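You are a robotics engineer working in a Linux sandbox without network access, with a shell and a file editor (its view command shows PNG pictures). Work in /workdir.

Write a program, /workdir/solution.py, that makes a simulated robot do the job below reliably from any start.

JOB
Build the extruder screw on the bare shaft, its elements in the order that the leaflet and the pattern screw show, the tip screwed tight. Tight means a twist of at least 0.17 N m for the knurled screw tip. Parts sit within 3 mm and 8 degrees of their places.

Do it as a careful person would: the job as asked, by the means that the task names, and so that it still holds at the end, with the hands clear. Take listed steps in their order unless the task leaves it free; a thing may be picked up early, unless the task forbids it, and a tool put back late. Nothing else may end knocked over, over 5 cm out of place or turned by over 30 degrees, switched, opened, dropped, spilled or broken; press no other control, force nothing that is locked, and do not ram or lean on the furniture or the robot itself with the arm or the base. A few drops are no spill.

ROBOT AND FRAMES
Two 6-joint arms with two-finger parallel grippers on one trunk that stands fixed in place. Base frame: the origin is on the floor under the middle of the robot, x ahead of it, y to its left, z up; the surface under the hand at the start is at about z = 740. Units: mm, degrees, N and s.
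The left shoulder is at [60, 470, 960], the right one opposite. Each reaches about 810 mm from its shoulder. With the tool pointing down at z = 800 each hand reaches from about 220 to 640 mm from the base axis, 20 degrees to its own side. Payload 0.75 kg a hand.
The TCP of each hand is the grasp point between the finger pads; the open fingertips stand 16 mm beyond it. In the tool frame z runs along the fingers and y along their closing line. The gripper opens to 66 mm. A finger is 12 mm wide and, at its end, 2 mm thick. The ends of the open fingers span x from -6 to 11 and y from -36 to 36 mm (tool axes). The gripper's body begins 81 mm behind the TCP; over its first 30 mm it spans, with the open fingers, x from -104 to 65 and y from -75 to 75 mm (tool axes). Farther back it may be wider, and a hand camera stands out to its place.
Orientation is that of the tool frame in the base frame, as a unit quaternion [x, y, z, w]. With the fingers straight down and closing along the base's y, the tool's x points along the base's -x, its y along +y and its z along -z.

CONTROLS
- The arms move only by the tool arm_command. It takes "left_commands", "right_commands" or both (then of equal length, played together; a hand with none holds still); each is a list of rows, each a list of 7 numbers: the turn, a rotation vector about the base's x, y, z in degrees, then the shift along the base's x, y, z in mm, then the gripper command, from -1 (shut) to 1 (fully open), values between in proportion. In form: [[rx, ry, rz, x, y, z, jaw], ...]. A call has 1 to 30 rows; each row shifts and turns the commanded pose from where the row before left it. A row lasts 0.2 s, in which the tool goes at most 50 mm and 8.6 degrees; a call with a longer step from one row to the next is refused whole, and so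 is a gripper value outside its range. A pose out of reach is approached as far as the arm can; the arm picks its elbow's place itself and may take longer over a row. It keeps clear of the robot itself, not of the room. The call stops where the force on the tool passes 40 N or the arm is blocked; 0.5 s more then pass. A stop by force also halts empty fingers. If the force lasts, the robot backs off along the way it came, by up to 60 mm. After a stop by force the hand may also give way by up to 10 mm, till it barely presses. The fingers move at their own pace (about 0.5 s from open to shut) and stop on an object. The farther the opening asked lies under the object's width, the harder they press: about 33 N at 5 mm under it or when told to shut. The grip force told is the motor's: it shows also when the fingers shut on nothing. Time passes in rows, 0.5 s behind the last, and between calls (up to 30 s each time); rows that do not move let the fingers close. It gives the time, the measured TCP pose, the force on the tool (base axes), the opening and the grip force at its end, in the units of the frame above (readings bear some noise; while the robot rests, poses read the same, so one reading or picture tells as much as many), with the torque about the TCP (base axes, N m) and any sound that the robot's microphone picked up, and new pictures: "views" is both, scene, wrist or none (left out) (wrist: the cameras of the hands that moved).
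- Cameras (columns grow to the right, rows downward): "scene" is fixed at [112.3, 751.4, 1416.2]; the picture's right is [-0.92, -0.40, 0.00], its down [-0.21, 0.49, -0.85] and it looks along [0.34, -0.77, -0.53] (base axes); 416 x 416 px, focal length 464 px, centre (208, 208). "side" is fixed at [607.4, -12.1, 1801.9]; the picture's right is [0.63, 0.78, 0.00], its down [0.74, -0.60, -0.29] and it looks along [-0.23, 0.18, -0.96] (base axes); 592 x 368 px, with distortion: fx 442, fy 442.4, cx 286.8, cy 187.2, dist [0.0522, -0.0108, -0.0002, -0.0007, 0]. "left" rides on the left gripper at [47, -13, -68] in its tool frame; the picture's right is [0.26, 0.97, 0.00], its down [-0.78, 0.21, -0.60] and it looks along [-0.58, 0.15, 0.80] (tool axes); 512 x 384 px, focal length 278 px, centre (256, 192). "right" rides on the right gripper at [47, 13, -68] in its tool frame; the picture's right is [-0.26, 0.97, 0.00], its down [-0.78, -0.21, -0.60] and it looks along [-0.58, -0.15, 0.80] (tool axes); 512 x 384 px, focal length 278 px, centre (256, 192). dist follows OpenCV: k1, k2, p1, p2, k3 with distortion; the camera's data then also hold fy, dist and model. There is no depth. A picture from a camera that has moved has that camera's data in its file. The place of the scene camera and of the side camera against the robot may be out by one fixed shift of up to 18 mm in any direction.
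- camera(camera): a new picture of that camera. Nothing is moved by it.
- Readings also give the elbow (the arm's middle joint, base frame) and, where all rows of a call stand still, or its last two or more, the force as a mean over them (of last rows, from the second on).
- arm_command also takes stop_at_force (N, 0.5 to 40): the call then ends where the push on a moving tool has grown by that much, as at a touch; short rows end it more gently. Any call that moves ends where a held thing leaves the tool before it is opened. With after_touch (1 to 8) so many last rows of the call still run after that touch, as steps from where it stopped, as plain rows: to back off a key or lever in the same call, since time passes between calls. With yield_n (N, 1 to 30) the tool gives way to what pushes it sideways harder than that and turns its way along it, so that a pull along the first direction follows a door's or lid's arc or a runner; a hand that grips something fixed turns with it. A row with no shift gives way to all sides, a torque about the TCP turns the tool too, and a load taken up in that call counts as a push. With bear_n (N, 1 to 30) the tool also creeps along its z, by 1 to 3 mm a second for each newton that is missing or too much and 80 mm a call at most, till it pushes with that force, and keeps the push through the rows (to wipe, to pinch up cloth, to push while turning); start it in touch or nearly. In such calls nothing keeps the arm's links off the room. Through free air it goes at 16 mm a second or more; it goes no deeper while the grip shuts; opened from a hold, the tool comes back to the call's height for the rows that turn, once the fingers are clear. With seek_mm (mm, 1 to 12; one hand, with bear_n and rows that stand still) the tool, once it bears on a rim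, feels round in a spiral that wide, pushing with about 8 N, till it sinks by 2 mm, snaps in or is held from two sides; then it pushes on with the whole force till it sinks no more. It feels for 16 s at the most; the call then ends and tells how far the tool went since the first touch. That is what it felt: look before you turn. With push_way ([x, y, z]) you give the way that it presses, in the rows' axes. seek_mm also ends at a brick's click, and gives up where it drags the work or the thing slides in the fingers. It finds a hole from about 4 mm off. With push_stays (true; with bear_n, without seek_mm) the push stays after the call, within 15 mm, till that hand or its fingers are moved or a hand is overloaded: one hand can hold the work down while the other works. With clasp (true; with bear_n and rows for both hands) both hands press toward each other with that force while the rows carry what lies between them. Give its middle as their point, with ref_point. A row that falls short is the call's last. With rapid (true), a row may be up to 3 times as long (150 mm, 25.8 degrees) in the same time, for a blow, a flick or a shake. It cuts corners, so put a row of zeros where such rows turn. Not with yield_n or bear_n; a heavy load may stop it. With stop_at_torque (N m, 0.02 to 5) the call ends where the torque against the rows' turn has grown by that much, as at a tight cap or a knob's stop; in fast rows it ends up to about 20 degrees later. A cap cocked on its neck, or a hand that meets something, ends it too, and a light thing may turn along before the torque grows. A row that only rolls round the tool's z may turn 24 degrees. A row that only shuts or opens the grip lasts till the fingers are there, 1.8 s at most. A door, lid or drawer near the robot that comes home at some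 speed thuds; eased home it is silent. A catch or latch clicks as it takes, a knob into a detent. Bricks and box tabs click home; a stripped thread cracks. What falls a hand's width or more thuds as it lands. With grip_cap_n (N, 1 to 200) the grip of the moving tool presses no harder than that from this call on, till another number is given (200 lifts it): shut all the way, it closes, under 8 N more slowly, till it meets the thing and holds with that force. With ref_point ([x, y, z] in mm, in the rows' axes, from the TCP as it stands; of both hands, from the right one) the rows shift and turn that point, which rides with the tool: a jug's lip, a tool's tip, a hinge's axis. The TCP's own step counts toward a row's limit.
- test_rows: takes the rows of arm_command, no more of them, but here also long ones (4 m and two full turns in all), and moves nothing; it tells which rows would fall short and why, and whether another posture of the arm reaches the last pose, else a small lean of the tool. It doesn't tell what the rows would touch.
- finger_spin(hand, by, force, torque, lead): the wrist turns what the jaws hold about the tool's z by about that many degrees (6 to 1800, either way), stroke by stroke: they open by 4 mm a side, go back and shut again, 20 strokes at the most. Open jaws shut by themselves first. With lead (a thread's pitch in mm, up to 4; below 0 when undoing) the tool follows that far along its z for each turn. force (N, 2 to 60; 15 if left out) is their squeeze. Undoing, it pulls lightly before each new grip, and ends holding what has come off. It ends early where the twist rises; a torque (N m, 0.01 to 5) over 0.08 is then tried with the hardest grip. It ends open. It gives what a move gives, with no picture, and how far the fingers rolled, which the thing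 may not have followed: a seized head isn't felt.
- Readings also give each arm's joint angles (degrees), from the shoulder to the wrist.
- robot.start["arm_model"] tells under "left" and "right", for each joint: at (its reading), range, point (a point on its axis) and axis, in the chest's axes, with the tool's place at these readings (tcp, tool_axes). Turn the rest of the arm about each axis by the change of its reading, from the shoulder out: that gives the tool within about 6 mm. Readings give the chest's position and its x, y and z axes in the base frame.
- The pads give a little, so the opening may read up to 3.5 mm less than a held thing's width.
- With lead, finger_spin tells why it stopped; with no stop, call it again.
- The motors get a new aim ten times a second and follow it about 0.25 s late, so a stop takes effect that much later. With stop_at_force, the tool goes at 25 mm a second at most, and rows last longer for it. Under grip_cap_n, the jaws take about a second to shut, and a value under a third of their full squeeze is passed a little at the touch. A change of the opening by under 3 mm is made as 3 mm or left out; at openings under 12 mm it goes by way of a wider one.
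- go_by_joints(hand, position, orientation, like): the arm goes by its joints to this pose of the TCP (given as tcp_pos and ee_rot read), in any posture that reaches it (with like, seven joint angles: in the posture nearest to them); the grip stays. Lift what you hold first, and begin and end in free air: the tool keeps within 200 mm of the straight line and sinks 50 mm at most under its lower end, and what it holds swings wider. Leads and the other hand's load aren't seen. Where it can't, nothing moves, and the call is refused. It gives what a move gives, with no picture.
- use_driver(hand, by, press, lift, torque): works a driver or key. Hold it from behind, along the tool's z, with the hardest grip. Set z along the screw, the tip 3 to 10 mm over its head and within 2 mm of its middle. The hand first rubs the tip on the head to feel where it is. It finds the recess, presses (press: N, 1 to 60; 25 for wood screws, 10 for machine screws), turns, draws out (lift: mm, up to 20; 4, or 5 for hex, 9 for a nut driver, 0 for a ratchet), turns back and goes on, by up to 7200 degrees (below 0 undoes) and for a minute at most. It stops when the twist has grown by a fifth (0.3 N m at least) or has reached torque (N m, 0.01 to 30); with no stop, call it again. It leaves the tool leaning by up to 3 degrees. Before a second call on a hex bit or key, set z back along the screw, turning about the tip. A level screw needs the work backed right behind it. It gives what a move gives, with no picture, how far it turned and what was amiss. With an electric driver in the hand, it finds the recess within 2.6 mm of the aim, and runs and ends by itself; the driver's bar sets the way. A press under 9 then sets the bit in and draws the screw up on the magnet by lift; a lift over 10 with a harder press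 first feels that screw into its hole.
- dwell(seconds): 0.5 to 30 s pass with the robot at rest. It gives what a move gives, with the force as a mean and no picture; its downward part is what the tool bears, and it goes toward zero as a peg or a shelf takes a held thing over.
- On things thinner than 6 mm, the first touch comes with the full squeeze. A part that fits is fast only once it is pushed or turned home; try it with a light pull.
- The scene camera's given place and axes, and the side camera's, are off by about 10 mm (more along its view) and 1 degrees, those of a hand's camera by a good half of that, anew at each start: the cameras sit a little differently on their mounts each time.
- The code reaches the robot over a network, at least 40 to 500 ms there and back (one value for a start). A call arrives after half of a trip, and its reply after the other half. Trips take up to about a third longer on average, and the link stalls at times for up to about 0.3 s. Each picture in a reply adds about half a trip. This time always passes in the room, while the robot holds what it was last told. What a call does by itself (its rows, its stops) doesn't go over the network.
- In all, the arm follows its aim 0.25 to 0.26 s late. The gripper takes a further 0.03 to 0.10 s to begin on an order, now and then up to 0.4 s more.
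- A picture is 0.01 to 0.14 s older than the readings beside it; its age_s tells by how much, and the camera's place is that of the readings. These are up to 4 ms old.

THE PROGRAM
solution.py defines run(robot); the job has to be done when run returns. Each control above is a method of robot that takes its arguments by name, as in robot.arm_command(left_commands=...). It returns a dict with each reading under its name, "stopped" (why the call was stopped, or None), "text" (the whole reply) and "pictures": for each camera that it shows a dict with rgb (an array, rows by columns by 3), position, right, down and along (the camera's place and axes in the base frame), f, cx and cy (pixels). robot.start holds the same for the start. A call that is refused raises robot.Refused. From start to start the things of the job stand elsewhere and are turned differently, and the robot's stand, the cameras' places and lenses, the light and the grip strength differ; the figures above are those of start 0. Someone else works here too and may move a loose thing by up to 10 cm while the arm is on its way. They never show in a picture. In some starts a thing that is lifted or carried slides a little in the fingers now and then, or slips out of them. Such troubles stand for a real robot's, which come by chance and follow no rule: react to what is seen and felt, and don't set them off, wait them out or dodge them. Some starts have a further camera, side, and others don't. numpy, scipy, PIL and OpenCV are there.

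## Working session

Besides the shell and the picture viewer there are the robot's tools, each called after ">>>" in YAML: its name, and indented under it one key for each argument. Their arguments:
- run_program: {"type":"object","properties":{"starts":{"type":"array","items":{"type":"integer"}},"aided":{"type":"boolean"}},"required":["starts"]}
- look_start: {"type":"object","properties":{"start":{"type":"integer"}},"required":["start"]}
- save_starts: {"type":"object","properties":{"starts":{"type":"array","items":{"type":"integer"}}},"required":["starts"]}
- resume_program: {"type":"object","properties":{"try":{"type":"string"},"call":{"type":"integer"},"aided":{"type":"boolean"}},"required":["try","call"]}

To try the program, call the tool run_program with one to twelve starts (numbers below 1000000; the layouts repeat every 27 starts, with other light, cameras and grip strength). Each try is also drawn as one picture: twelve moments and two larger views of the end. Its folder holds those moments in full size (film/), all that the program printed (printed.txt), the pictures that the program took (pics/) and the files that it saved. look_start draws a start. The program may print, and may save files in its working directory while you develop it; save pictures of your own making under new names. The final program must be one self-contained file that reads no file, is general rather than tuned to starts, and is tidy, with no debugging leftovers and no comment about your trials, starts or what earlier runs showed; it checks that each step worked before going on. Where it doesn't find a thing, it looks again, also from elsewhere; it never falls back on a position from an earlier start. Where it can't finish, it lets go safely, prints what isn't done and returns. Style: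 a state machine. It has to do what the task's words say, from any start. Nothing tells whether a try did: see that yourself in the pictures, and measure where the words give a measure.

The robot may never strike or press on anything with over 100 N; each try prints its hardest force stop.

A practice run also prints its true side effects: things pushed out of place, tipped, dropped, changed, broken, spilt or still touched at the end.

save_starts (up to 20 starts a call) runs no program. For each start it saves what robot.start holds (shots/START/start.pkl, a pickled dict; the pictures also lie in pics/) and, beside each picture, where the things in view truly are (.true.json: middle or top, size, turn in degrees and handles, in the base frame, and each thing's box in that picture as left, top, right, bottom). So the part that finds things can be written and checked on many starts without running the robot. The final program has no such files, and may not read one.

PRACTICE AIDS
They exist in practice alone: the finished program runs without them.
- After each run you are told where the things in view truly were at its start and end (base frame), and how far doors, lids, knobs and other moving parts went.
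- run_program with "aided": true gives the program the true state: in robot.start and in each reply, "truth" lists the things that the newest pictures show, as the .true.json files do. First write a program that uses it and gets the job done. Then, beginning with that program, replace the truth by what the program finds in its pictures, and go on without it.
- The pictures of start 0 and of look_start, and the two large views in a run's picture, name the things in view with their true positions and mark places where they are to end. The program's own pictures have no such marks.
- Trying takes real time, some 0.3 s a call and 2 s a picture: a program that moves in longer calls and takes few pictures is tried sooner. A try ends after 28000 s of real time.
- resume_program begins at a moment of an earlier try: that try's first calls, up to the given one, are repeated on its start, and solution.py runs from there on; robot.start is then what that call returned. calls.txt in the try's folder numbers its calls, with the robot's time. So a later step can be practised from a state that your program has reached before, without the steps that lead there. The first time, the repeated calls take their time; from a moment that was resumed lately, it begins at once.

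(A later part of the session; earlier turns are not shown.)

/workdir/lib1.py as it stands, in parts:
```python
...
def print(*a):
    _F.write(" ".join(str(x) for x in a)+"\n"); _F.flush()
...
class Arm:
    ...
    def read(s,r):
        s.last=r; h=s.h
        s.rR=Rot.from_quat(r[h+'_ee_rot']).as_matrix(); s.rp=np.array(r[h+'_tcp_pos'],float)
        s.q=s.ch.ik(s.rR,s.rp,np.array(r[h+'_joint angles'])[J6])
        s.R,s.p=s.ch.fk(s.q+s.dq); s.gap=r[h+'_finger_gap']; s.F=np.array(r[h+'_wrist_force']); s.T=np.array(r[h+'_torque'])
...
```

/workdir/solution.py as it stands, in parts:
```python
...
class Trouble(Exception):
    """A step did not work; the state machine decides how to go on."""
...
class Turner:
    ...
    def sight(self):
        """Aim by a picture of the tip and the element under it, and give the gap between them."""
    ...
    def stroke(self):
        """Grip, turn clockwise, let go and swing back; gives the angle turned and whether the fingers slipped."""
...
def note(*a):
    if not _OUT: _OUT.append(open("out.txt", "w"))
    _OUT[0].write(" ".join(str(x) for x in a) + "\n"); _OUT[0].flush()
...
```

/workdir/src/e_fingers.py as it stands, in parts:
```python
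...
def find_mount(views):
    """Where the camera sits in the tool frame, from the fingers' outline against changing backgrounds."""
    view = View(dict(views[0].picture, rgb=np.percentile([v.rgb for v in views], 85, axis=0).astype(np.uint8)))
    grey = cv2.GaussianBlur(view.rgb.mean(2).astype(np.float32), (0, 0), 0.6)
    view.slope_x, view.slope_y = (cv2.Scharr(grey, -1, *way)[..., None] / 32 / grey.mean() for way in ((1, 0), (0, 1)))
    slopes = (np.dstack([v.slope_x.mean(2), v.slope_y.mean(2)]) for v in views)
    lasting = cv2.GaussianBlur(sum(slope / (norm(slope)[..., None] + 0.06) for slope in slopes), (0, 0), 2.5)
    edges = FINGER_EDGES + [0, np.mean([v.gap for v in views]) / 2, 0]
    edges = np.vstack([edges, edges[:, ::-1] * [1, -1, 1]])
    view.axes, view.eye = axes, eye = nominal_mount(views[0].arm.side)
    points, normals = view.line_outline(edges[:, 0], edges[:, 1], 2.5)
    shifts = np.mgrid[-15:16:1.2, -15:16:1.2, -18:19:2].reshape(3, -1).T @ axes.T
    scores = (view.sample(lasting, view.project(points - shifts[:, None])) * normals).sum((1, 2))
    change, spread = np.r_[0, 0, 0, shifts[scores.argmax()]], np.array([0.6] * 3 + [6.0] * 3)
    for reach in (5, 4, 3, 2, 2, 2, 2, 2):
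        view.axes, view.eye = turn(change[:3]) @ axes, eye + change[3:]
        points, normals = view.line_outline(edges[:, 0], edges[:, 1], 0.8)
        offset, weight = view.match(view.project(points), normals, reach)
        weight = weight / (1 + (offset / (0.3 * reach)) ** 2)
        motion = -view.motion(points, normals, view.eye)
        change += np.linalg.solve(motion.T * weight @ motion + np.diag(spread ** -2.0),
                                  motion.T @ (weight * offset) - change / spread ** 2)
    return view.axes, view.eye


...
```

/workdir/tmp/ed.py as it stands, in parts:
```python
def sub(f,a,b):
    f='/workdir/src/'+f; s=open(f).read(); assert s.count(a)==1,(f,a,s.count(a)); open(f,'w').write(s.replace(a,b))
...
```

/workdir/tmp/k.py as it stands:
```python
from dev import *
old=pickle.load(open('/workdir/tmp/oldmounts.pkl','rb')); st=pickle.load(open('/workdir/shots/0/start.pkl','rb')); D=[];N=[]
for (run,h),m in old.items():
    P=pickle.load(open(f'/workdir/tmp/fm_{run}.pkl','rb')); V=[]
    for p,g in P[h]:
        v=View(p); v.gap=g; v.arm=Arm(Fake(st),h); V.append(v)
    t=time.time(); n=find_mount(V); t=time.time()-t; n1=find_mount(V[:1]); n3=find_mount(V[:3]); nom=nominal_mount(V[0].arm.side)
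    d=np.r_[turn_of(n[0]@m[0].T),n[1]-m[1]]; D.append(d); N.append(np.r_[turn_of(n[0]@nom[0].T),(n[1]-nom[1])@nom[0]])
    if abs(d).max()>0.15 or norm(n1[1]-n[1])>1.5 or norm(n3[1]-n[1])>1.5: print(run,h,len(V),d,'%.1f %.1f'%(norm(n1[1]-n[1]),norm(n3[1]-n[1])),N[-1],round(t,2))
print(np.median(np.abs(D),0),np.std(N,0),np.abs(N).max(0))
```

```bash
cd /workdir && cat src/z_job.py && cat src/o_turn.py
```

```text
# ---------------------------------------------------------------- the job

class Job:
    """The state machine: each state is a method that does one step, checks it and returns the next state."""

    PATIENCE = 12

    def __init__(self, robot):
        self.robot = robot
        self.bench = Bench(robot)
        self.order = self.planner = self.move = self.grip = None
        self.searches = self.failures = 0

    def run(self, state):
        while state is not None:
            note("STATE", state.__name__, checkpoint(self, state), round(time.process_time()))
            self.bench.whim = max(self.failures + self.searches - 1, 0)
            try:
                state = state()
            except (Trouble, self.robot.Refused) as trouble:
                note("TROUBLE", trouble)
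                print(f"{state.__name__}: {trouble}")
                self.failures += 1
                state = self.recover if self.failures < self.PATIENCE + 3 else self.give_up

    @property
    def wanted(self):
        return self.order[len(self.bench.stack)]

    def missing(self):
        kinds = list(self.order[len(self.bench.stack):])
        for part in self.bench.parts:
            if part.kind in kinds:
                kinds.remove(part.kind)
        return kinds

    def survey(self):
        bench = self.bench
        for arm in bench.arms:
            arm.synchronise()
        bench.find_station()
        note("station", bench.shaft.place, yaw_of(bench.shaft.axes), bench.pattern.place, bench.leaflet.place, yaw_of(bench.leaflet.axes))
        return self.read_pattern

    def read_pattern(self):
        self.order = self.bench.read_order() + ("tip",)
        return self.scan

    def scan(self):
        self.bench.cover(len(self.order))
        self.bench.spots = self.bench.unknown_spots(0.3)
        return self.gather

    def gather(self):
        """Inspect the spots on the bench until all parts that are still needed are known."""
        bench = self.bench
        while bench.spots and self.missing():
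            bench.spots.sort(key=lambda place: -norm(place - bench.busy.tcp))
            with contextlib.suppress(NoView):
                bench.inspect(bench.spots[-1])
            bench.spots.pop()
        at_hand = any(part.kind == self.wanted for part in bench.parts)
        return self.plan if at_hand and (self.searches or not self.missing()) else self.search

    def search(self):
        """Picture the bench afresh for parts that are missing; if that doesn't help, doubt the known ones too."""
        bench = self.bench
        self.searches += 1
        if self.searches > 6:
            print("Not found: " + ", ".join(self.missing()) + ".")
            return self.give_up
        if self.searches % 3 == 0:
            bench.parts = []
        bench.maps = []
        bench.cover(len(self.missing()) + self.searches - 1)
        bench.spots = bench.unknown_spots(0.2)
        return self.gather

    def plan(self):
        bench = self.bench
        parts = [part for part in bench.parts if part.kind == self.wanted]
        self.planner = Planner(bench)
        self.move = self.planner.next_move(parts)
        if self.move is None:
            bench.parts = [part for part in bench.parts if part not in parts]
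            raise Trouble(f"no way to bring the {self.wanted} to the shaft")
        note("move", *[(m.arm.name, m.part.kind, m.part.place, m.tool[:, 2], m.rough, round(m.cost, 1), m.place) for m in [self.move]][0])
        return self.pick

    def pick(self):
        """Close in on the part by two pictures, grip it and lift it."""
        bench, move, arm, part = self.bench, self.move, self.move.arm, self.move.part
        arm.set_jaws(OPEN_GAP)
        tool, tcp = move.grasp(part.axes, part.place)
        bench.travel(arm, arm.linkage.joints(tool, tcp - HOVER * move.way(tool)))
        for count, short in ((1, HOVER), (2, 16)):
            arm.settle(tool, tcp - short * move.way(tool), 2.5, 2)
            if not bench.sight_part(bench.picture(arm), part):
                bench.parts.remove(part)
                bench.spots.append(part.place)
                raise Trouble(f"the {part.kind} is no longer where it was")
            axes, place = bench.atlas.seen_lately(part, count)
            tool, tcp = move.grasp(axes, place)
            arm.set_jaws(move.gap)
        arm.settle(tool, tcp, 1.0, 3, step=6)
        note("at grasp", arm.tcp - tcp, place - part.place, arm.reply[arm.name + "_wrist_force"])
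        arm.set_jaws(0)
        bench.parts.remove(part)
        self.grip = Grip(arm, part.kind, axes, place)
        self.grip.make_sure()
        arm.glide(tool, tcp - HOVER * move.way(tool), step=8, learn=False)
        self.grip.make_sure()
        note("lifted", arm.gap)
        return self.thread if move.place is None else self.set_down

    def set_down(self):
        bench, move, grip, arm, tool = self.bench, self.move, self.grip, self.grip.arm, self.move.attitude

        def resting():
            return np.r_[(move.place - tool @ grip.place)[:2], TABLE - 0.5 + grip.depth(tool)]

        bench.travel(arm, arm.linkage.joints(tool, resting() - HOVER * move.way(tool)))
        if not move.rough:
            grip.measure(bench.picture(arm))
        arm.settle(tool, resting() - 7 * move.way(tool), 1.5, 2, step=10)
        arm.glide(tool, resting(), step=2, learn=False)
        bench.spots.append(np.r_[move.place[:2], TABLE + 10])
        self.failures += 1
        self.let_go(HOVER)
        return self.gather

    def let_go(self, back):
        arm = self.bench.busy
        arm.set_jaws(OPEN_GAP)
        arm.load = self.grip = None
        tool, tcp = arm.pose
        arm.glide(tool, tcp - back * (self.move.way(tool) if self.move else way_in(tool)), step=12)

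    def upright(self, shaft_axes):
        """The held part's attitude for going on the shaft, near to the planned one."""
        axes = straightened(self.move.attitude @ self.grip.axes, UP)
        if self.grip.kind == "tip":
            return axes
        return rz(wrap(heading(shaft_axes[:, 1]) - yaw_of(axes), 180)) @ axes

    def sight_stud(self):
        """Picture the held part and the stud together, from two places."""
        bench, grip, arm = self.bench, self.grip, self.grip.arm
        tool = grip.tool_for(self.upright(bench.shaft.axes), bench.stud)[0]
        tcp = beside_stud(tool, bench.stud)
        bench.travel(arm, arm.linkage.joints(tool, tcp + 10 * UP))
        clearness = []
        for aside in (-12, 12):
            arm.settle(tool, tcp + aside * tool[:, 1], 3, 2)
            view = bench.picture(arm)
            clearness.append(grip.measure(view))
            bench.sight_fixtures(view)
        bench.atlas.solve(1)
        axes, place = bench.atlas.seen_lately(bench.shaft, 2)
        note("shaft", bench.shaft.place, place - bench.shaft.place)
        axes, stud = self.upright(axes), place + (STUD_TOP - bench.shaft.place[2]) * UP
        slack = arm.linkage.slack(arm.linkage.joints(*grip.tool_for(axes, stud + 5 * UP)))
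        if max(clearness) < 0.42 - 0.04 * self.failures or norm(grip.place - grip.first_place) > 7 or slack < -5:
            grip.failures += 1
            raise Trouble(f"the {grip.kind} sits badly in the fingers")
        return axes, stud

    def lower(self, axes, foot):
        """Move the held part's underside to a point, or press toward it."""
        self.grip.arm.glide(*self.grip.tool_for(axes, foot), step=3, learn=False)
        note("lower", foot, self.grip.foot - foot, self.grip.arm.reply[self.grip.arm.name + "_wrist_force"])

    def feel_in(self, axes, rim, depth):
        """Sink the held part so deep past a rim: where it lands on it, rub it round in a widening spiral."""
        grip, arm, aim = self.grip, self.grip.arm, rim - (depth + 5) * UP
        arm.settle(*grip.tool_for(axes, rim + 5 * UP), 0.7, 4, step=10)
        note("hover", grip.foot - rim)
        self.lower(axes, aim)
        sunk = max(rim[2], grip.foot[2] - 0.4) - depth
        for start in range(0, 1800, 180):
            if grip.foot[2] < sunk:
                break
            angles = start + np.arange(0, 181, 30)
            feet = aim + rz(angles)[..., 0] * (0.8 + angles[:, None] / 450)
            spins = rz((grip.kind != "tip") * np.minimum(angles / 90, 9) * np.sin(0.8 * angles * RAD))
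            path = arm.linkage.joints(*grip.tool_for(spins @ axes, feet))
            arm.follow(path[1:], path[0], learn=False)
            note("spiral", start, grip.foot - rim, arm.reply[arm.name + "_wrist_force"])
        return grip.foot[2] < sunk and norm((grip.foot - rim)[:2]) < 7

    def start_thread(self, axes, stud):
        """Turn the tip into its thread and try it with a light pull."""
        grip, foot, axes = self.grip, self.grip.foot, rz(-12) @ axes
        self.lower(axes, foot - 3 * UP)
        foot = grip.foot
        self.lower(axes, foot + 8 * UP)
        if grip.foot[2] > foot[2] + 3 or norm((grip.foot - stud)[:2]) > 4.5:
            raise Trouble("the tip's thread doesn't take")

    def thread(self):
        """Put the held part on the shaft: the tip into its thread, an element on the flats, down which it slides."""
        axes, stud = self.sight_stud()
        if self.grip.kind == "tip":
            self.feel_in(axes, stud, 1.8)
            self.start_thread(axes, stud)
        elif self.feel_in(axes, stud, 4) and self.feel_in(axes, np.r_[stud[:2], FLATS_TOP], 4):
            self.lower(axes, np.r_[stud[:2], max(LET_GO_LEVEL, self.bench.stack_top)])
        else:
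            raise Trouble(f"the {self.grip.kind} doesn't go on the shaft")
        self.let_go(max(STUD_TOP + 12 - self.grip.foot[2], 40))
        return self.check

    def check(self):
        """See that the part has come to rest on the stack."""
        bench, kind, sights = self.bench, self.wanted, []
        place = np.r_[bench.stud[:2], bench.stack_top + HEIGHTS[kind] / 2 + 5.5 * (kind == "tip")]
        for _ in range(3):
            view = bench.look_at(place, (170, 220, 280), 55, unlike=sights, leans=(5, 20, 35, 50))
            sights.append(unit(place - view.eye))
            fit = Fit(view, SHAPES[kind], rz(90) @ bench.shaft.axes, place).search(2, level=False)
            fit.refine([0.5, 0.5, 3, 1, 1, 1])
            note("check", kind, round(fit.score, 2), fit.place - place)
            if fit.score > 0.3:
                bench.stack.append(kind)
                self.searches = self.failures = 0
                return self.tighten if kind == "tip" else self.gather
        raise Trouble(f"the {kind} is not on the stack")

    def tighten(self):
        """Turn the tip until the fingers have slipped on it in three strokes running, and see that it is seated."""
        turner = Turner(self.bench, *self.planner.strokes())
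        note("strokes", turner.arm.name, turner.lean, turner.azimuths)
        turner.approach()
        turned = slips = 0
        while slips < 3:
            angle, slipped = turner.stroke()
            turned, slips = turned + angle, (slips + 1) * slipped
            if turned > 9 * 360:
                raise Trouble("the tip doesn't get tight")
        gap = turner.sight()
        if gap is not None and gap > 0.9:
            raise Trouble("the tip is not seated")
        turner.leave()
        return self.finish

    def finish(self):
        for arm in self.bench.arms:
            self.bench.park(arm)
        print("The screw is built and its tip is tight.")

    def recover(self):
        """Get the hand clear, then try again with what it holds or look for what it has lost."""
        bench, grip, arm = self.bench, self.grip, self.bench.busy
        at_shaft = grip is not None and norm((grip.foot - bench.stud)[:2]) < 15
        if grip is not None and grip.holds:
            tool, tcp = arm.pose
            arm.glide(tool, tcp + max(at_shaft * (STUD_TOP + 12 - grip.foot[2]), 12) * UP, step=4, learn=False)
            arm.synchronise()
            grip.failures += 1
            if self.move.place is None and grip.failures < 2 and self.failures < self.PATIENCE:
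                return self.thread
            self.move.turn_back()
            return self.set_down
        if grip is not None and not at_shaft:
            bench.spots.append(np.r_[grip.foot[:2], TABLE + 10])
        if arm is not None:
            self.let_go(40 * (grip is not None or arm.clearance(bench.room(), arm.q)[0] < 20))
            arm.synchronise()
        if self.failures >= self.PATIENCE:
            return self.give_up
        if self.order is None:
            return self.survey if bench.leaflet is None else self.read_pattern
        return self.check if at_shaft else self.tighten if "tip" in bench.stack else self.gather

    def give_up(self):
        """Let go, get the hands clear if that can be done, and tell what is left to do."""
        left = (self.order or ("elements", "tip"))[len(self.bench.stack):]
        print("Not done: " + "".join(f"fit the {kind}, " for kind in left) + "tighten the tip.")
        try:
            for arm in self.bench.arms:
                arm.set_jaws(OPEN_GAP)
                self.bench.park(arm)
        except (Trouble, self.robot.Refused) as trouble:
            print(f"The hands are not parked: {trouble}")


def run(robot):
    job = Job(robot)
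    job.run(job.survey)


# ---------------------------------------------------------------- turning the tip

class Turner:
    """Turns the tip in strokes of a leaning hand, with the fingertips just above the top element.

    The wrist's torque reading is too rough to tell when the tip is tight. The fingers tell it: at about twice
    the twist asked for they slip, and the knurl then pries them apart or rolls them off to the side.
    """

    def __init__(self, bench, arm, lean, first, span):
        self.bench, self.arm, self.lean = bench, arm, lean
        self.azimuths = first - np.arange(0, span + 1, 10)
        self.pad = np.r_[bench.stud[:2], SCREWING_LEVEL]
        self.allowance = np.zeros(3)

    def pose(self, azimuth, back=0):
        tool = hand_attitude(azimuth, self.lean)
        return tool, self.pad - tool @ PAD - back * way_in(tool)

    def swing(self, start, end):
        tools, tcps = self.pose(np.linspace(start, end, int(abs(end - start) / 6) + 2))
        path = self.arm.linkage.joints(tools, tcps + self.allowance)
        self.arm.follow(path[1:], path[0], learn=False)

    def sight(self):
        """Aim by a picture of the tip and the element under it, and give the gap between them."""
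        view, kind = self.bench.picture(self.arm), self.bench.stack[-2]
        seat = self.pad - (SCREWING_LEVEL - SHAFT_TOP) * UP
        tip = Fit(view, SHAPES["tip"], np.eye(3), seat + (HEIGHTS["tip"] / 2 + 3) * UP).search(6, level=False)
        tip.refine([0.3, 0.3, 0.01, 1, 1, 1])
        top = Fit(view, SHAPES[kind], rz(90) @ self.bench.shaft.axes, seat - HEIGHTS[kind] / 2 * UP)
        top.search(4, level=False).refine([0.3, 0.3, 4, 1, 1, 1])
        gap = tip.place[2] - top.place[2] - (HEIGHTS["tip"] + HEIGHTS[kind]) / 2
        note("sight tip", round(tip.score, 2), round(top.score, 2), tip.place, top.place, round(gap, 2), truly(self.bench.robot, "tip"))
        if min(tip.score, top.score) < 0.25:
            return None
        self.pad = np.r_[tip.place[:2], top.place[2] + HEIGHTS[kind] / 2 + SCREWING_LEVEL - SHAFT_TOP]
        return gap

    def approach(self):
        """Bring the open fingers round the tip and look at it from both ends of the stroke."""
        arm, first, last = self.arm, self.azimuths[0], self.azimuths[-1]
        arm.set_jaws(OPEN_GAP)
        self.bench.travel(arm, arm.linkage.joints(*self.pose(last, 40)))
        arm.settle(*self.pose(last), 1.5, 2, step=10)
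        gaps = [self.sight()]
        self.swing(last, first)
        if gaps + [self.sight()] == [None, None]:
            raise Trouble("the tip is not seen between the fingers")

    def take_hold(self):
        """Grip at the right height: lower, the fingers would catch the element; higher, they would slip too soon."""
        arm, first = self.arm, self.azimuths[0]
        for _ in range(10):
            miss = arm.tcp - self.pose(first)[1]
            self.allowance -= 0.6 * miss
            if abs(miss[2]) < 1.1 and norm(miss) < 2.5:
                arm.set_jaws(0)
                note("hold", miss, self.allowance, arm.gap)
                if not 20 < arm.gap < 26:
                    raise Trouble("the tip is not between the fingers")
                return
            note("miss", miss)
            self.swing(first, first - 30)
            self.swing(first - 30, first)
        raise Trouble("the hand doesn't settle at the tip")

    def stroke(self):
        """Grip, turn clockwise, let go and swing back; gives the angle turned and whether the fingers slipped."""
        arm, gaps, slipped = self.arm, [], False
        self.take_hold()
        for start, end in zip(self.azimuths, self.azimuths[1:]):
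            gaps.append(arm.gap)
            self.swing(start, end)
            slipped = arm.gap > min(gaps) + 0.25 or norm((arm.tcp - self.pose(end)[1])[:2]) > 5.5
            if slipped:
                break
        note("stroke", np.array(gaps + [arm.gap]), slipped, arm.tcp - self.pose(end)[1], truly(self.bench.robot, "tip"))
        arm.set_jaws(OPEN_GAP)
        self.swing(end, self.azimuths[0])
        return self.azimuths[0] - end, slipped

    def leave(self):
        self.arm.glide(*self.pose(self.azimuths[0], 40))
```

```bash
cd /workdir && cat src/d_view.py && sed -i 's/shifts\[scores.argmax()\]/shifts[scores.argmin()]/' src/e_fingers.py && ./py tmp/k.py | tail -15
```

```text
# ---------------------------------------------------------------- pictures

class View:
    """One picture with its edge maps and the camera pose that is believed for it."""

    WAYS = 12

    def __init__(self, picture, arm=None):
        self.arm = arm
        self.read, self.gap = (arm.read.copy(), arm.gap) if arm else (None, None)
        self.picture, self.rgb = picture, picture["rgb"]
        self.height, self.width = self.rgb.shape[:2]
        self.focal = picture["f"]
        self.centre = np.array([picture["cx"], picture["cy"]]) - 0.5
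        self.axes, self.eye = np.eye(3), np.zeros(3)
        self.shade = cv2.GaussianBlur(np.log(self.rgb.astype(np.float32) + 18), (0, 0), 0.7)
        self.slope_x = cv2.Scharr(self.shade, -1, 1, 0) / 32
        self.slope_y = cv2.Scharr(self.shade, -1, 0, 1) / 32
        self.open = np.zeros((self.height, self.width), np.float32)
        self.open[2:-2, 2:-2] = 1
        self.vacant = np.ones((self.height, self.width), np.uint8)
        self.maps = None

    def locate(self):
        """Take the camera's pose from the arm's present calibration."""
        self.axes, self.eye = self.arm.camera(self.arm.true_of(self.read))
        return self

    def project(self, points):
        local = (points - self.eye) @ self.axes
        return local[..., :2] / np.maximum(local[..., 2:], 1.0) * self.focal + self.centre

    def ray(self, pixels):
        flat = (np.asarray(pixels, float) - self.centre) / self.focal
        return np.concatenate([flat, np.ones_like(flat[..., :1])], -1) @ self.axes.T

    def on_level(self, pixels, z):
        ray = self.ray(pixels)
        return self.eye + ray * (z - self.eye[2]) / np.minimum(ray[..., 2:], -1e-3)

    def scale(self, point):
        """Pixels per millimetre at a point."""
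        return self.focal / np.maximum((point - self.eye) @ self.axes[:, 2], 1.0)

    @staticmethod
    def sample(image, pixels):
        if not pixels.size:
            return np.zeros(pixels.shape[:-1] + image.shape[2:])
        grid = np.clip(pixels, -9, 9999).astype(np.float32).reshape(-1, 1, 2)
        parts = [cv2.remap(image, grid[i:i + 30000], None, cv2.INTER_LINEAR) for i in range(0, len(grid), 30000)]
        return np.concatenate(parts).reshape(pixels.shape[:-1] + image.shape[2:])

    def shows(self, points):
        return self.sample(self.open, self.project(points)) > 0.99

    def edge_maps(self):
        """For each direction, how much more of an edge each pixel is than its surroundings."""
        if self.maps is None:
            total = (self.slope_x ** 2 + self.slope_y ** 2).mean(-1) + 1e-9
            self.maps = []
            for angle in np.arange(self.WAYS, dtype=np.float32) * np.float32(np.pi / self.WAYS):
                power = ((self.slope_x * np.cos(angle) + self.slope_y * np.sin(angle)) ** 2).mean(-1)
                edge = np.sqrt(power) / (np.sqrt(power) + 0.025) * (power / total) ** 2
                self.maps.append((edge - cv2.blur(edge, (9, 9))) * self.open)
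        return self.maps

    def search(self, pixels, normals, reach):
        """All shifts of an outline within a reach in pixels, and their scores."""
        maps = self.edge_maps()
        ways = np.rint(heading(normals) / 180 * self.WAYS).astype(int) % self.WAYS
        score = np.zeros((2 * reach + 1, 2 * reach + 1), np.float32)
        for (u, v), way in zip((np.rint(pixels).astype(int) - reach).tolist(), ways.tolist()):
            u0, v0 = max(u, 0), max(v, 0)
            u1, v1 = min(u + 2 * reach + 1, self.width), min(v + 2 * reach + 1, self.height)
            if u1 > u0 and v1 > v0:
                score[v0 - v:v1 - v, u0 - u:u1 - u] += maps[way][v0:v1, u0:u1]
        return np.indices(score.shape)[::-1].reshape(2, -1).T - reach, score.ravel() / len(pixels)

    def match(self, pixels, normals, reach):
        """For each outline point: the offset to the best edge along its normal, and that edge's weight."""
        steps = np.arange(-reach - 0.5, reach + 0.51, 0.5)
        grid = pixels[:, None] + normals[:, None] * steps[:, None]
        slope_x, slope_y = self.sample(self.slope_x, grid), self.sample(self.slope_y, grid)
        nx, ny = normals[:, None, :1], normals[:, None, 1:]
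        across = np.sqrt(((slope_x * nx + slope_y * ny) ** 2).mean(-1))
        along = ((slope_x * ny - slope_y * nx) ** 2).mean(-1)[:, 1:-1]
        mid = across[:, 1:-1]
        peak = (mid >= across[:, :-2]) & (mid > across[:, 2:]) & (self.sample(self.open, grid)[:, 1:-1] > 0.99)
        weight = mid / (mid + 0.025) * (mid ** 2 / (mid ** 2 + along + 1e-9)) ** 3 * peak
        best = (weight * np.exp(-(steps[1:-1] / reach) ** 2)).argmax(1)
        row = np.arange(len(best))
        low, top, high = across[row, best], across[row, best + 1], across[row, best + 2]
        offset = steps[best + 1] + 0.25 * np.clip((low - high) / np.minimum(low - 2 * top + high, -1e-9), -2, 2)
        return offset, weight[row, best]

    def motion(self, points, normals, pivot):
        """Pixels that outline points move along their normals per degree about a pivot and per millimetre."""
        local = (points - self.eye) @ self.axes
        depth = np.maximum(local[:, 2:], 1.0)
        nearing = -(normals * local[:, :2]).sum(1, keepdims=True) / depth
        shift = np.c_[normals, nearing] * self.focal / depth @ self.axes.T
        return np.c_[np.cross(points - pivot, shift) * RAD, shift]

    def line_outline(self, starts, ends, spacing):
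        """Points along straight edges, and their normals in the picture."""
        points, normals = [], []
        for start, end in zip(starts, ends):
            count = int(norm(end - start) / spacing) + 2
            points.append(start + (end - start) * np.linspace(0.1, 0.9, count)[:, None])
            normals.append(np.tile(unit((np.cross(end - start, start - self.eye) @ self.axes)[:2]), (count, 1)))
        return np.vstack(points), np.vstack(normals)
042_start59 right 9 [ 1.06 -0.65  4.63 -0.42  7.26  6.56] 0.1 0.1 [-0.35  0.4   0.88  2.93 -2.2  -5.79] 0.22
042_start66 left 9 [-0.  0.  0. -0.  0. -0.] 10.1 0.0 [-0.22  0.23  0.21 -1.17  2.67 12.27] 0.24
[0. 0. 0. 0. 0. 0.] [0.35 0.33 0.42 3.51 3.03 6.41] [ 1.21  0.91  0.95 11.37  6.71 14.04]
```

```bash
cd /workdir && cat src/k_bench.py
```

```text
# ---------------------------------------------------------------- what is known of the bench

class Bench:
    """The two arms and everything they have found; takes the pictures and keeps that knowledge up to date."""

    def __init__(self, robot):
        self.robot = robot
        self.arms = [Arm(robot, "left"), Arm(robot, "right")]
        self.atlas = Atlas(self.arms)
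        self.plates, self.shaft, self.pattern, self.leaflet = [], None, None, None
        self.parts, self.spots, self.stack = [], [], []
        self.surveys, self.maps = [], []
        self.plain = np.zeros(BENCH_GRID.shape[:2])
        self.busy = None
        self.whim, self.chance = 0, np.random.default_rng(0)

    @property
    def stack_top(self):
        return COLLAR_TOP + sum(HEIGHTS[kind] for kind in self.stack)

    @property
    def stud(self):
        return np.r_[self.shaft.place[:2], STUD_TOP]

    def shake(self, shape):
        """Chance additions to ratings; they grow with each setback, so that something else is tried."""
        return self.whim * self.chance.random(shape)

    def room(self, without=None):
        """What the arms have to keep clear of; until the fixtures are known, that is all below their height."""
        if self.leaflet is None:
            return Room(blocks=[(np.array([UP, [-1, 0, 0]]), np.array([TABLE + 278, -230]))])
        balls = [(*part.place[:2], TABLE + 12, 17) for part in self.parts if part is not without]
        balls += [(*place[:2], TABLE + 12, 17) for place in self.spots]
        normals = np.array([SHEET_FACE, UP, [0, 1, 0], [0, -1, 0]]) @ self.leaflet.axes.T
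        blocks = [(normals, normals @ self.leaflet.place + [10, 268, 220, 220])]
        for plate in self.plates:
            normals = np.vstack([plate.axes.T, -plate.axes.T[:2]])
            blocks.append((normals, normals @ plate.place + [35, 40, 0, 35, 40]))
            balls += [(*(plate.place + plate.axes @ corner), 9) for corner in PLATE_CORNERS * 0.81 - 2 * UP]
            balls.append((*plate.place, 20))
        balls += column(self.pattern.place, TABLE + 20, TABLE + 244, 14.5)
        if without is not self.shaft:
            balls += column(self.shaft.place, TABLE + 20, self.stack_top - 6, 14.5)
            balls += column(self.shaft.place, min(self.stack_top, STUD_TOP - 4), STUD_TOP - 4, 7.5)
        return Room(balls, blocks, self.shaft.place)

    def park(self, arm):
        """Put an arm up over its own side, out of the other's way."""
        goal = np.array([12.0 * arm.side, -24, 104, 0, 95, 0])
        if np.abs(arm.q - goal).max() > 9:
            arm.travel(self.room(), goal)

    def travel(self, arm, goal):
        if self.busy is not arm:
            self.park(self.arms[arm is self.arms[0]])
            self.busy = arm
        arm.travel(self.room(), goal)

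    def picture(self, arm):
        arm.send([np.zeros(6)])
        view = View(self.robot.camera(camera=arm.name)["pictures"][arm.name], arm).locate()
        hide_fingers(view)
        return view

    def viewpoints(self, arm, target, distances, leans=(-40, -25, -10, 5, 20)):
        """Postures that have the target in the clear part of the picture, and their lines of sight."""
        azimuth, lean, distance = (a.ravel() for a in np.meshgrid(np.arange(0, 360, 15), leans, distances))
        tool = hand_attitude(azimuth, lean)
        sight = tool @ unit(np.array([-0.28, 0.1 * arm.side, 0.96]))
        q = arm.linkage.joints(tool, target - distance[:, None] * sight - tool @ arm.lens[1])
        good = arm.linkage.slack(q) > 4
        room = self.room()
        good[good] = arm.leeway(room, q[good], 66) > 24
        others = room.balls[np.hypot(*(room.balls[:, :2] - target[:2]).T) > 48]
        offsets = others[:, :3] - target
        along = np.clip(-sight @ offsets.T, 0, distance[:, None])
        good &= (norm(offsets + along[..., None] * sight[:, None]) > others[:, 3] + 16).all(1)
        return q[good], sight[good]

    def look_at(self, target, distances, slant=30.0, arms=None, unlike=(), leans=(-40, -25, -10, 5, 20)):
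        """Picture a place from a handy posture, at about this slant and from another side than before."""
        options = []
        for arm in arms or self.arms:
            q, sight = self.viewpoints(arm, target, distances, leans)
            cost = np.abs((q - arm.q) / Arm.SPEED).max(1) + np.abs(np.arccos(-sight[:, 2]) / RAD - slant)
            cost += 12 * (arm is not self.busy) + norm(arm.camera(q)[1] - target) / 4
            cost += 10 * self.shake(len(q))
            for earlier in unlike:
                cost += 60 * np.exp(-(norm(sight - earlier) / 0.35) ** 2)
            options += [(c, arm, posture) for c, posture in zip(cost, q)]
        if not options:
            raise NoView("no arm can get a view of that place")
        _, arm, posture = min(options, key=lambda option: option[0])
        self.travel(arm, posture)
        return self.picture(arm)

    def mask(self, view):
        """Where a view could show the bench itself."""
        mask = view.open.copy()
        slab = np.vstack([PLATE_CORNERS, PLATE_CORNERS - 9 * UP]) * 1.12
        for plate in self.plates:
            hide_hull(mask, view, post_points(plate.place, TABLE + 10, TABLE + 256, 17))
            hide_hull(mask, view, slab @ plate.axes.T + plate.place)
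        rim = np.vstack([np.linspace(a, b, 8) for a, b, _ in frame_edges(SHEET_CORNERS * [1, 1.06, 1.03] - [12, 0, 0])])
        hide_hull(mask, view, rim @ self.leaflet.axes.T + self.leaflet.place)
        return mask

    def hide_fixtures(self, view):
        """Keep the screws and the plates, with their labels, from being taken for loose parts."""
        for plate in self.plates:
            top = self.stack_top if plate is self.shaft else TABLE + 256
            hide_hull(view.open, view, post_points(plate.place, TABLE + 20, top, 14.5))
            hide_hull(view.vacant, view, PLATE_CORNERS * 1.15 @ plate.axes.T + plate.place)
        view.maps = None

    def sight_fixtures(self, view):
        """Fit the plates and the shaft where they are expected."""
        for plate in self.plates:
            if norm(plate.place - view.eye) < 620 and view.shows(plate.place + PLATE_CORNERS).sum() >= 2:
                fit = Fit(view, PLATE, plate.axes, plate.place).search(6).refine([1, 1, 2, 3, 3, 4])
                if fit.score > 0.45 and fit.seen > 0.55:
                    self.atlas.add(view, plate, fit)
        if "tip" not in self.stack and norm(self.stud - view.eye) < 420 and view.shows(self.stud):
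            fit = Fit(view, bare_shaft(self.stack_top), self.shaft.axes, self.stud).search(4, level=False)
            fit.refine([0.6, 0.6, 0.5, 2, 2, 2])
            if fit.score > 0.3 and fit.seen > 0.3:
                self.atlas.add(view, self.shaft, fit, STUD_TOP - self.shaft.place[2])

    def study_plates(self):
        """Calibrate from scratch on the plates in all survey pictures."""
        for arm in self.arms:
            own = [view for view in self.surveys if view.arm is arm]
            if own:
                arm.mount = find_mount(own)
        self.atlas.views, evidence = [], {}
        for view in self.surveys:
            hide_fingers(view.locate())
            fits = sorted((fit_plate(view, centre) for centre in blue_patches(view)), key=lambda fit: -fit.score)
            taken = []
            for fit in fits:
                plate = next((plate for plate in evidence if norm(plate.place - fit.place) < 120),
                             Thing("plate", rz(heading(fit.axes[:, 0])), np.r_[fit.place[:2], TABLE + 10]))
                if fit.score > 0.54 and fit.seen > 0.7 and plate not in taken:
                    taken.append(plate)
                    evidence[plate] = evidence.get(plate, 0) + fit.score - 0.52
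                    self.atlas.add(view, plate, fit)
            view.maps = None
        self.atlas.solve(3, tolerance=30)
        self.atlas.solve(2)
        self.plates = sorted((plate for plate in evidence if evidence[plate] > 0.1), key=evidence.get)[:-3:-1]
        for view in self.surveys:
            view.locate()

    def calibrate(self, arm, count):
        """Picture the plates from postures as unlike each other as may be."""
        places = [plate.place for plate in self.plates]
        for index in range(count):
            targets = places[:1] if index % 2 == 0 else [places[-1], np.mean(places, axis=0)]
            q = np.vstack([self.viewpoints(arm, target, (350, 400, 460, 530))[0] for target in targets])
            used = np.array([arm.read] + [view.read for view in self.surveys if view.arm is arm])
            if len(q):
                self.travel(arm, q[norm((q[:, None] - used) / [12, 15, 20, 20, 20, 70]).min(1).argmax()])
                self.surveys.append(self.picture(arm))

    def tell_plates_apart(self):
        """The pattern screw shows brass and copper above its plate; the bare shaft doesn't."""
        warmth = []
        for plate in self.plates:
            points = plate.place + np.arange(40, 220, 3.0)[:, None] * UP
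            shares = []
            for view in self.surveys:
                colour = view.sample(view.rgb, view.project(points[view.shows(points)])) / bench_white(view)
                shares += list(colour[:, 0] > 1.6 * colour[:, 2] + 0.04)
            warmth.append(np.mean(shares or [0]))
        self.shaft, self.pattern = (self.plates[i] for i in np.argsort(warmth))
        return max(warmth) > 0.06 and min(warmth) < 0.5 * max(warmth)

    def find_leaflet(self, views):
        yaw = heading(self.shaft.axes[:, 0])
        fits = [fit_leaflet(view, centre, yaw) for view in views for centre in blue_patches(view)
                if min(norm(centre - plate.place) for plate in self.plates) > 50]
        fits = [fit for fit in fits if fit.score > 0.45 and fit.seen > 0.25]
        if fits:
            best = max(fits, key=lambda fit: fit.score + 0.3 * fit.seen)
            self.leaflet = Thing("leaflet", rz(heading(best.axes[:, 0])), np.r_[best.place[:2], TABLE])
        return bool(fits)

    def find_station(self):
        """Find the two fixtures and the leaflet from above their height, and calibrate both arms on the way."""
        for x, y in ((430, 40), (560, -120), (400, -150), (560, 220), (330, 250), (330, -400), (560, -400)):
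            for arm in self.arms if x == 430 else sorted(self.arms, key=lambda a: (-a.side * y))[:1]:
                self.surveys.append(self.look_at(np.array([x, y, TABLE]), (370, 420, 480, 560), 15, [arm]))
            if len(self.surveys) >= 4:
                self.study_plates()
                if len(self.plates) == 2:
                    break
        if not self.plates:
            raise Trouble("the fixtures are nowhere to be seen")
        for count in (6, 3, 3):
            for arm in sorted(self.arms, key=lambda a: a is not self.busy):
                if sum(who is arm for who, _, _ in self.atlas.views) < 7 or len(self.plates) < 2:
                    self.calibrate(arm, count)
            self.study_plates()
        if len(self.plates) < 2 or not self.tell_plates_apart():
            raise Trouble("the bare shaft and the pattern screw can't be made out")
        self.atlas.views = []
        for view in self.surveys:
            self.sight_fixtures(view)
            view.maps = None
        self.atlas.solve()
        found = self.find_leaflet([view.locate() for view in self.surveys])
        for aside in (0, 150, -150, 300, -300):
            if not found:
                target = self.shaft.place + self.shaft.axes @ [240, aside, 30]
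                self.surveys.append(self.look_at(target, (400, 480, 560, 640), 40, leans=(5, 20, 30)))
                found = self.find_leaflet(self.surveys[-1:])
        if not found:
            raise Trouble("the leaflet is nowhere to be seen")
        for view in self.surveys:
            self.chart(view)
        self.surveys = []

    def read_order(self):
        """Picture the pattern screw from side to side until its elements are plain, from the collar upward."""
        target, sights, misfits = np.r_[self.pattern.place[:2], TABLE + 68], [], 0
        for count in range(1, 7):
            view = self.look_at(target, (230, 280, 330), 65, unlike=sights, leans=(5, 20, 35, 50))
            sights.append(unit(target - view.eye))
            misfits += colour_misfits(view, self.pattern.place)
            (misfit, order), (rival, _) = best_orders(misfits)
            note("order", order, round(misfit / count), round(rival - misfit))
            if count > 1 and rival - misfit > 30 and misfit < 0.8 * count * len(LEVELS):
                return order
        raise Trouble("the pattern screw can't be read")

    def chart(self, view):
        valid, plain, spot = bench_maps(view, self.mask(view))
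        self.maps.append((valid, spot))
        self.plain += valid * np.where(plain, 1, -1)

    def unknown_spots(self, least):
        """Places where the maps show a small thing that is no known part."""
        known = [part.place for part in self.parts]
        return [place for place, promise in find_spots(self.maps)
                if promise > least and norm(place - self.shaft.place) < SEARCH_RADIUS
                and all(norm(place - other) > 24 for other in known)]

    def cover(self, wanted):
        """Picture the bench round the shaft until it is all seen twice, or so many new spots are."""
        cells = BENCH_GRID[::12, ::12]
        missing = 2 * (norm(cells - self.shaft.place) < SEARCH_RADIUS) - sum(seen[::12, ::12] for seen, _ in self.maps)
        missing = np.maximum(missing, 0) * (cells[..., 0] > SLAB_FRONT + 15)
        missing[((cells - self.leaflet.place) @ self.leaflet.axes)[..., 0] > -15] = 0
        for plate in self.plates:
            missing[norm(cells - plate.place) < 65] = 0
        for _ in range(14):
            if missing.sum() < 6 or (self.maps and len(self.unknown_spots(0.36)) >= wanted):
                break
            crowd = cv2.GaussianBlur(missing.astype(np.float32), (0, 0), 3.5) * (missing > 0)
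            target = cells[np.unravel_index(crowd.argmax(), crowd.shape)]
            missing[norm(cells - target) < 50] -= 1
            try:
                view = self.look_at(target, (340, 420, 500), 12)
            except NoView:
                missing[norm(cells - target) < 90] = 0
                continue
            self.sight_fixtures(view)
            self.chart(view)
            missing = np.maximum(missing - self.maps[-1][0][::12, ::12], 0)

    def inspect(self, place):
        """Look closely at a place, from more sides while in doubt, and enter the part that is there."""
        views, found = [], []
        for count in range(1, 5):
            views.append(self.look_at(place, (150, 190, 240), 35, unlike=[unit(place - view.eye) for view in views]))
            self.sight_fixtures(views[-1])
            self.hide_fixtures(views[-1])
            found += guesses(views[-1], place)[:6]
            kind, fit, value, lead = judge(found, views)
            note("inspect", place, kind, pitch_of(fit.axes), round(value, 2), round(lead, 2), fit.place)
            if value < min(0.12 + 0.06 * count, 0.28):
                return
            if value > 0.46 - 0.04 * count and lead > 0.13 - 0.03 * count:
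                break
            place = fit.place
        else:
            return
        axes = rz(yaw_of(fit.axes)) @ ry(pitch_of(fit.axes))
        axes = axes @ rz(heading(axes.T @ fit.axes[:, 0]))
        part = Thing(kind, axes, resting_place(kind, axes, fit.place))
        self.parts = [other for other in self.parts if norm(other.place - part.place) > 20] + [part]
        if kind == "mixer" and not lies(axes):
            fit = self.find_bore(part, fit)
        self.atlas.add(fit.view, part, fit)
        self.atlas.solve(1)

    def find_bore(self, mixer, fit):
        """Look into the mixer's bore from above until it is plain which way it is long."""
        scores, sights = bore_scores(fit.view, fit.axes, fit.place), []
        for _ in range(3):
            view = self.look_at(mixer.place, (120, 150, 190), 5, unlike=sights, leans=(-35, -25, -15, 0))
            sights.append(unit(mixer.place - view.eye))
            again = fit_part(view, "mixer", [mixer.axes], mixer.place, 8)
            if again.score > 0.35:
                fit = again
                scores += bore_scores(view, fit.axes, fit.place)
            note("bore", scores)
            if np.diff(np.sort(scores))[-1] > 0.15:
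                break
        mixer.axes = mixer.axes @ rz(45 * scores.argmax())
        return Fit(fit.view, fit.shape, fit.axes @ rz(45 * scores.argmax()), fit.place).refine([0.5, 0.5, 2, 1, 1, 1])

    def sight_part(self, view, part):
        """Fit a part where it is expected, and say whether it is still there."""
        fit = fit_part(view, part.kind, [part.axes], part.place, 5)
        note("sight", part.kind, round(fit.score, 2), round(fit.seen, 2), fit.place - part.place, turn_of(fit.axes @ part.axes.T))
        if fit.score < 0.25 or norm((fit.place - part.place)[:2]) > 6:
            return False
        self.atlas.add(view, part, fit)
        self.atlas.solve(1)
        return True

    def free_places(self, part):
        """Plain places of the bench for setting a part down: near it, and where both arms reach well."""
        cells = BENCH_GRID[::5, ::5][disc_mean(self.plain > 0, 28)[::5, ::5] > 0.97]
        room = self.room(part)
        apart = norm(cells[:, None, :2] - room.balls[:, :2]) - room.balls[:, 3]
        cells = cells[(apart.min(1) > 38) & (room.to_blocks(cells) > 60)]
        places = [part.place]
        from_shoulders = np.max([norm(cells - arm.linkage.shoulder) for arm in self.arms], axis=0)
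        for cost, count in ((norm(cells - part.place), 5), (from_shoulders, 15)):
            for cell in cells[np.argsort(cost)]:
                if len(places) < count and norm(cell - places).min() > 40:
                    places.append(cell)
        return places
```

```bash
cd /workdir/tmp && python - <<'E'
from ed import *
f='z_job.py'
import os
print(open('ed.py').read())
E
cd /workdir; grep -h "sight tip" runs/04[12]_*/out.txt | cut -c1-150 | tail -30
```

```text
def sub(f,a,b):
    f='/workdir/src/'+f; s=open(f).read(); assert s.count(a)==1,(f,a,s.count(a)); open(f,'w').write(s.replace(a,b))
def between(f,a,b,new):
    f='/workdir/src/'+f; s=open(f).read(); i=s.index(a); j=s.index(b,i) if b else len(s); open(f,'w').write(s[:i]+new+s[j:])

sight tip 0.52 0.32 [ 388.92 -101.58  980.59] [ 389.61 -101.11  957.32] 0.77 [([390.0, -100.0, 980.0], 0, -39.0)]
sight tip 0.55 1.0 [-0.18  0.64 -0.34] [-0.   -0.1   1.64]
sight tip 0.5 1.0 [-0.09  0.34 -0.02] [-0.29 -0.24  0.05]
sight tip 0.52 1.0 [ 0.47  0.2  -0.01] [0.52 0.3  2.12]
sight tip 0.52 1.0 [-0.13  0.2   0.04] [0.18 0.08 0.87]
sight tip 0.6 0.47 [384.93  -0.24 986.67] [384.7   -0.54 957.4 ] 6.77 [([390.0, 0.0, 986.0], 0, 57.0)]
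sight tip 0.59 0.51 [385.    -0.18 985.92] [385.01  -0.29 956.84] 6.59 [([390.0, 0.0, 986.0], 0, 57.0)]
sight tip 0.57 0.27 [384.42  -0.64 980.46] [385.23  -0.53 956.46] 1.5 [([390.0, 0.0, 980.0], 0, -73.0)]
sight tip 0.56 0.31 [384.95   0.2  980.74] [384.74  -0.4  957.54] 0.69 [([390.0, 0.0, 980.0], 0, -73.0)]
sight tip 0.64 0.28 [384.53  -0.39 980.31] [385.01  -0.49 957.69] 0.11 [([390.0, 0.0, 980.0], 0, -73.0)]
sight tip 0.6 0.29 [384.23  -0.48 980.31] [384.63  -0.51 957.79] 0.02 [([390.0, 0.0, 980.0], 0, -73.0)]
sight tip 0.52 1.0 [0.11 0.03 0.24] [-0.01 -0.   -1.09]
sight tip 0.44 1.0 [-0.05 -0.22  1.08] [2.15 0.36 1.09]
sight tip 0.48 1.0 [ 0.51  0.96 -0.35] [-1.77 -0.89 -0.74]
sight tip 0.48 1.0 [-0.13  0.14 -0.5 ] [-0.59 -0.32 -0.38]
sight tip 0.58 1.0 [-1.27 -0.11  0.13] [ 0.14 -0.03 -0.  ]
sight tip 0.55 1.0 [-0.84 -0.49 -0.19] [-0.11  0.08  0.01]
sight tip 0.55 0.41 [334.92   2.25 986.22] [334.69   1.83 957.02] 6.7 [([340.0, 0.0, 986.0], 0, 124.0)]
sight tip 0.46 0.38 [334.92   2.04 987.45] [335.51   1.6  957.6 ] 7.35 [([340.0, 0.0, 986.0], 0, 124.0)]
sight tip 0.56 0.25 [334.82   1.66 980.94] [335.5    1.15 958.12] 0.32 [([340.0, 0.0, 980.0], 0, -4.0)]
sight tip 0.5 1.0 [ 0.08 -0.53  0.7 ] [-0.13 -0.61  1.22]
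sight tip 0.48 1.0 [-0.02 -0.3   1.17] [-0.06  0.28 -1.13]
sight tip 0.42 1.0 [ 0.55 -0.18 -0.4 ] [0.85 0.55 2.25]
sight tip 0.39 1.0 [-0.08  0.59 -1.03] [0.53 0.34 1.82]
sight tip 0.53 0.39 [439.13 100.87 986.72] [438.85 100.59 957.35] 6.86 [([440.0, 100.0, 986.0], 0, 94.0)]
sight tip 0.43 0.41 [439.23 101.4  986.47] [439.53 101.37 957.07] 6.9 [([440.0, 100.0, 986.0], 0, 94.0)]
sight tip 0.54 0.3 [438.21 101.14 980.73] [439.55 101.44 957.18] 1.06 [([440.0, 100.0, 980.0], 0, -33.0)]
sight tip 0.49 0.31 [439.07 101.77 980.84] [438.94 100.67 957.31] 1.03 [([440.0, 100.0, 980.0], 0, -33.0)]
sight tip 0.54 0.31 [437.91 100.94 980.76] [439.46 101.2  957.1 ] 1.15 [([440.0, 100.0, 980.0], 0, -33.0)]
sight tip 0.56 0.29 [437.73 100.94 980.88] [438.84 101.17 957.54] 0.83 [([440.0, 100.0, 980.0], 0, -33.0)]
```

```bash
cd /workdir/tmp && python - <<'E'
from ed import *
f='z_job.py'
sub(f,'''        turned = slips = 0
        while slips < 3:
            angle, slipped = turner.stroke()
            turned, slips = turned + angle, (slips + 1) * slipped
            if turned > 9 * 360:
                raise Trouble("the tip doesn't get tight")
        gap = turner.sight()
        if gap is not None and gap > 0.9:
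            raise Trouble("the tip is not seated")
''','''        limit, slips = self.turned + 9 * 360, 0
        while slips < 3:
            angle, slipped = turner.stroke()
            self.turned, slips = self.turned + angle, (slips + 1) * slipped
            if self.turned > limit:
                raise Trouble("the tip doesn't get tight")
        gap, run_down = turner.sight(), self.turned > 5.5 * 360
        note("seated", gap, self.turned)
        if not (run_down if gap is None else gap < (2.2 if run_down else 0.9)):
            raise Trouble("the tip is not seated")
''')
sub(f,"self.searches = self.failures = 0\n\n    def run","self.searches = self.failures = self.turned = 0\n\n    def run")
E
cd /workdir; rm -rf src_043; cp -r src src_043; ./build.sh; python tmp/lint.py; wc -l solution.py; grep -n "note(\|truly\|checkpoint" solution.py | head; head -60 solution.py; cat build.sh
```

```text
unread attrs set()
undefined set()
2153 lines
2152 solution.py
"""Build the extruder screw on the bare shaft and screw its tip tight.

Both hand cameras survey the bench, calibrate the arms on what they see and read the order off the
pattern screw. Each part is then looked at closely, picked up, measured in the fingers and threaded on
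the shaft; the tip is turned home in strokes until the fingers slip on it. Lengths are in mm, angles
in degrees.
"""
import contextlib
import heapq

import cv2
import numpy as np
from scipy.spatial.transform import Rotation

SEARCH_RADIUS = 480.0
TABLE = 740.0
COLLAR_TOP = TABLE + 24
FLATS_TOP = TABLE + 221
SHAFT_TOP = TABLE + 226
STUD_TOP = TABLE + 236
UP = np.array([0.0, 0.0, 1.0])
RAD = np.pi / 180


class Trouble(Exception):
    """A step did not work; the state machine decides how to go on."""


class NoView(Trouble):
    """No hand camera can be brought to see a place."""


# ---------------------------------------------------------------- geometry

def norm(v):
    return np.linalg.norm(v, axis=-1)


def unit(v):
    return v / np.maximum(norm(v), 1e-12)[..., None]


def wrap(angle, period=360):
    return (angle + period / 2) % period - period / 2


def turn(vector):
    return Rotation.from_rotvec(np.array(vector, float) * RAD).as_matrix()


def turn_of(matrix):
    return Rotation.from_matrix(matrix).as_rotvec() / RAD


def about(axis, angle):
    """Rotation matrices about a coordinate axis, for any array of angles."""
    angle = np.asarray(angle, float) * RAD
    i, j = (axis + 1) % 3, (axis + 2) % 3
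    matrix = np.zeros(angle.shape + (3, 3))
    matrix[..., axis, axis] = 1
#!/bin/bash
# ./build.sh tmp/x.py : dev build ; ./build.sh : final build (note() lines are dropped)
cd /workdir; if [ -n "$1" ]; then cat src/[a-z]_*.py src/dev.py $1 > solution.py; else cat src/[a-z]_*.py | grep -v '^ *note(' > solution.py; fi; python -m py_compile solution.py
```

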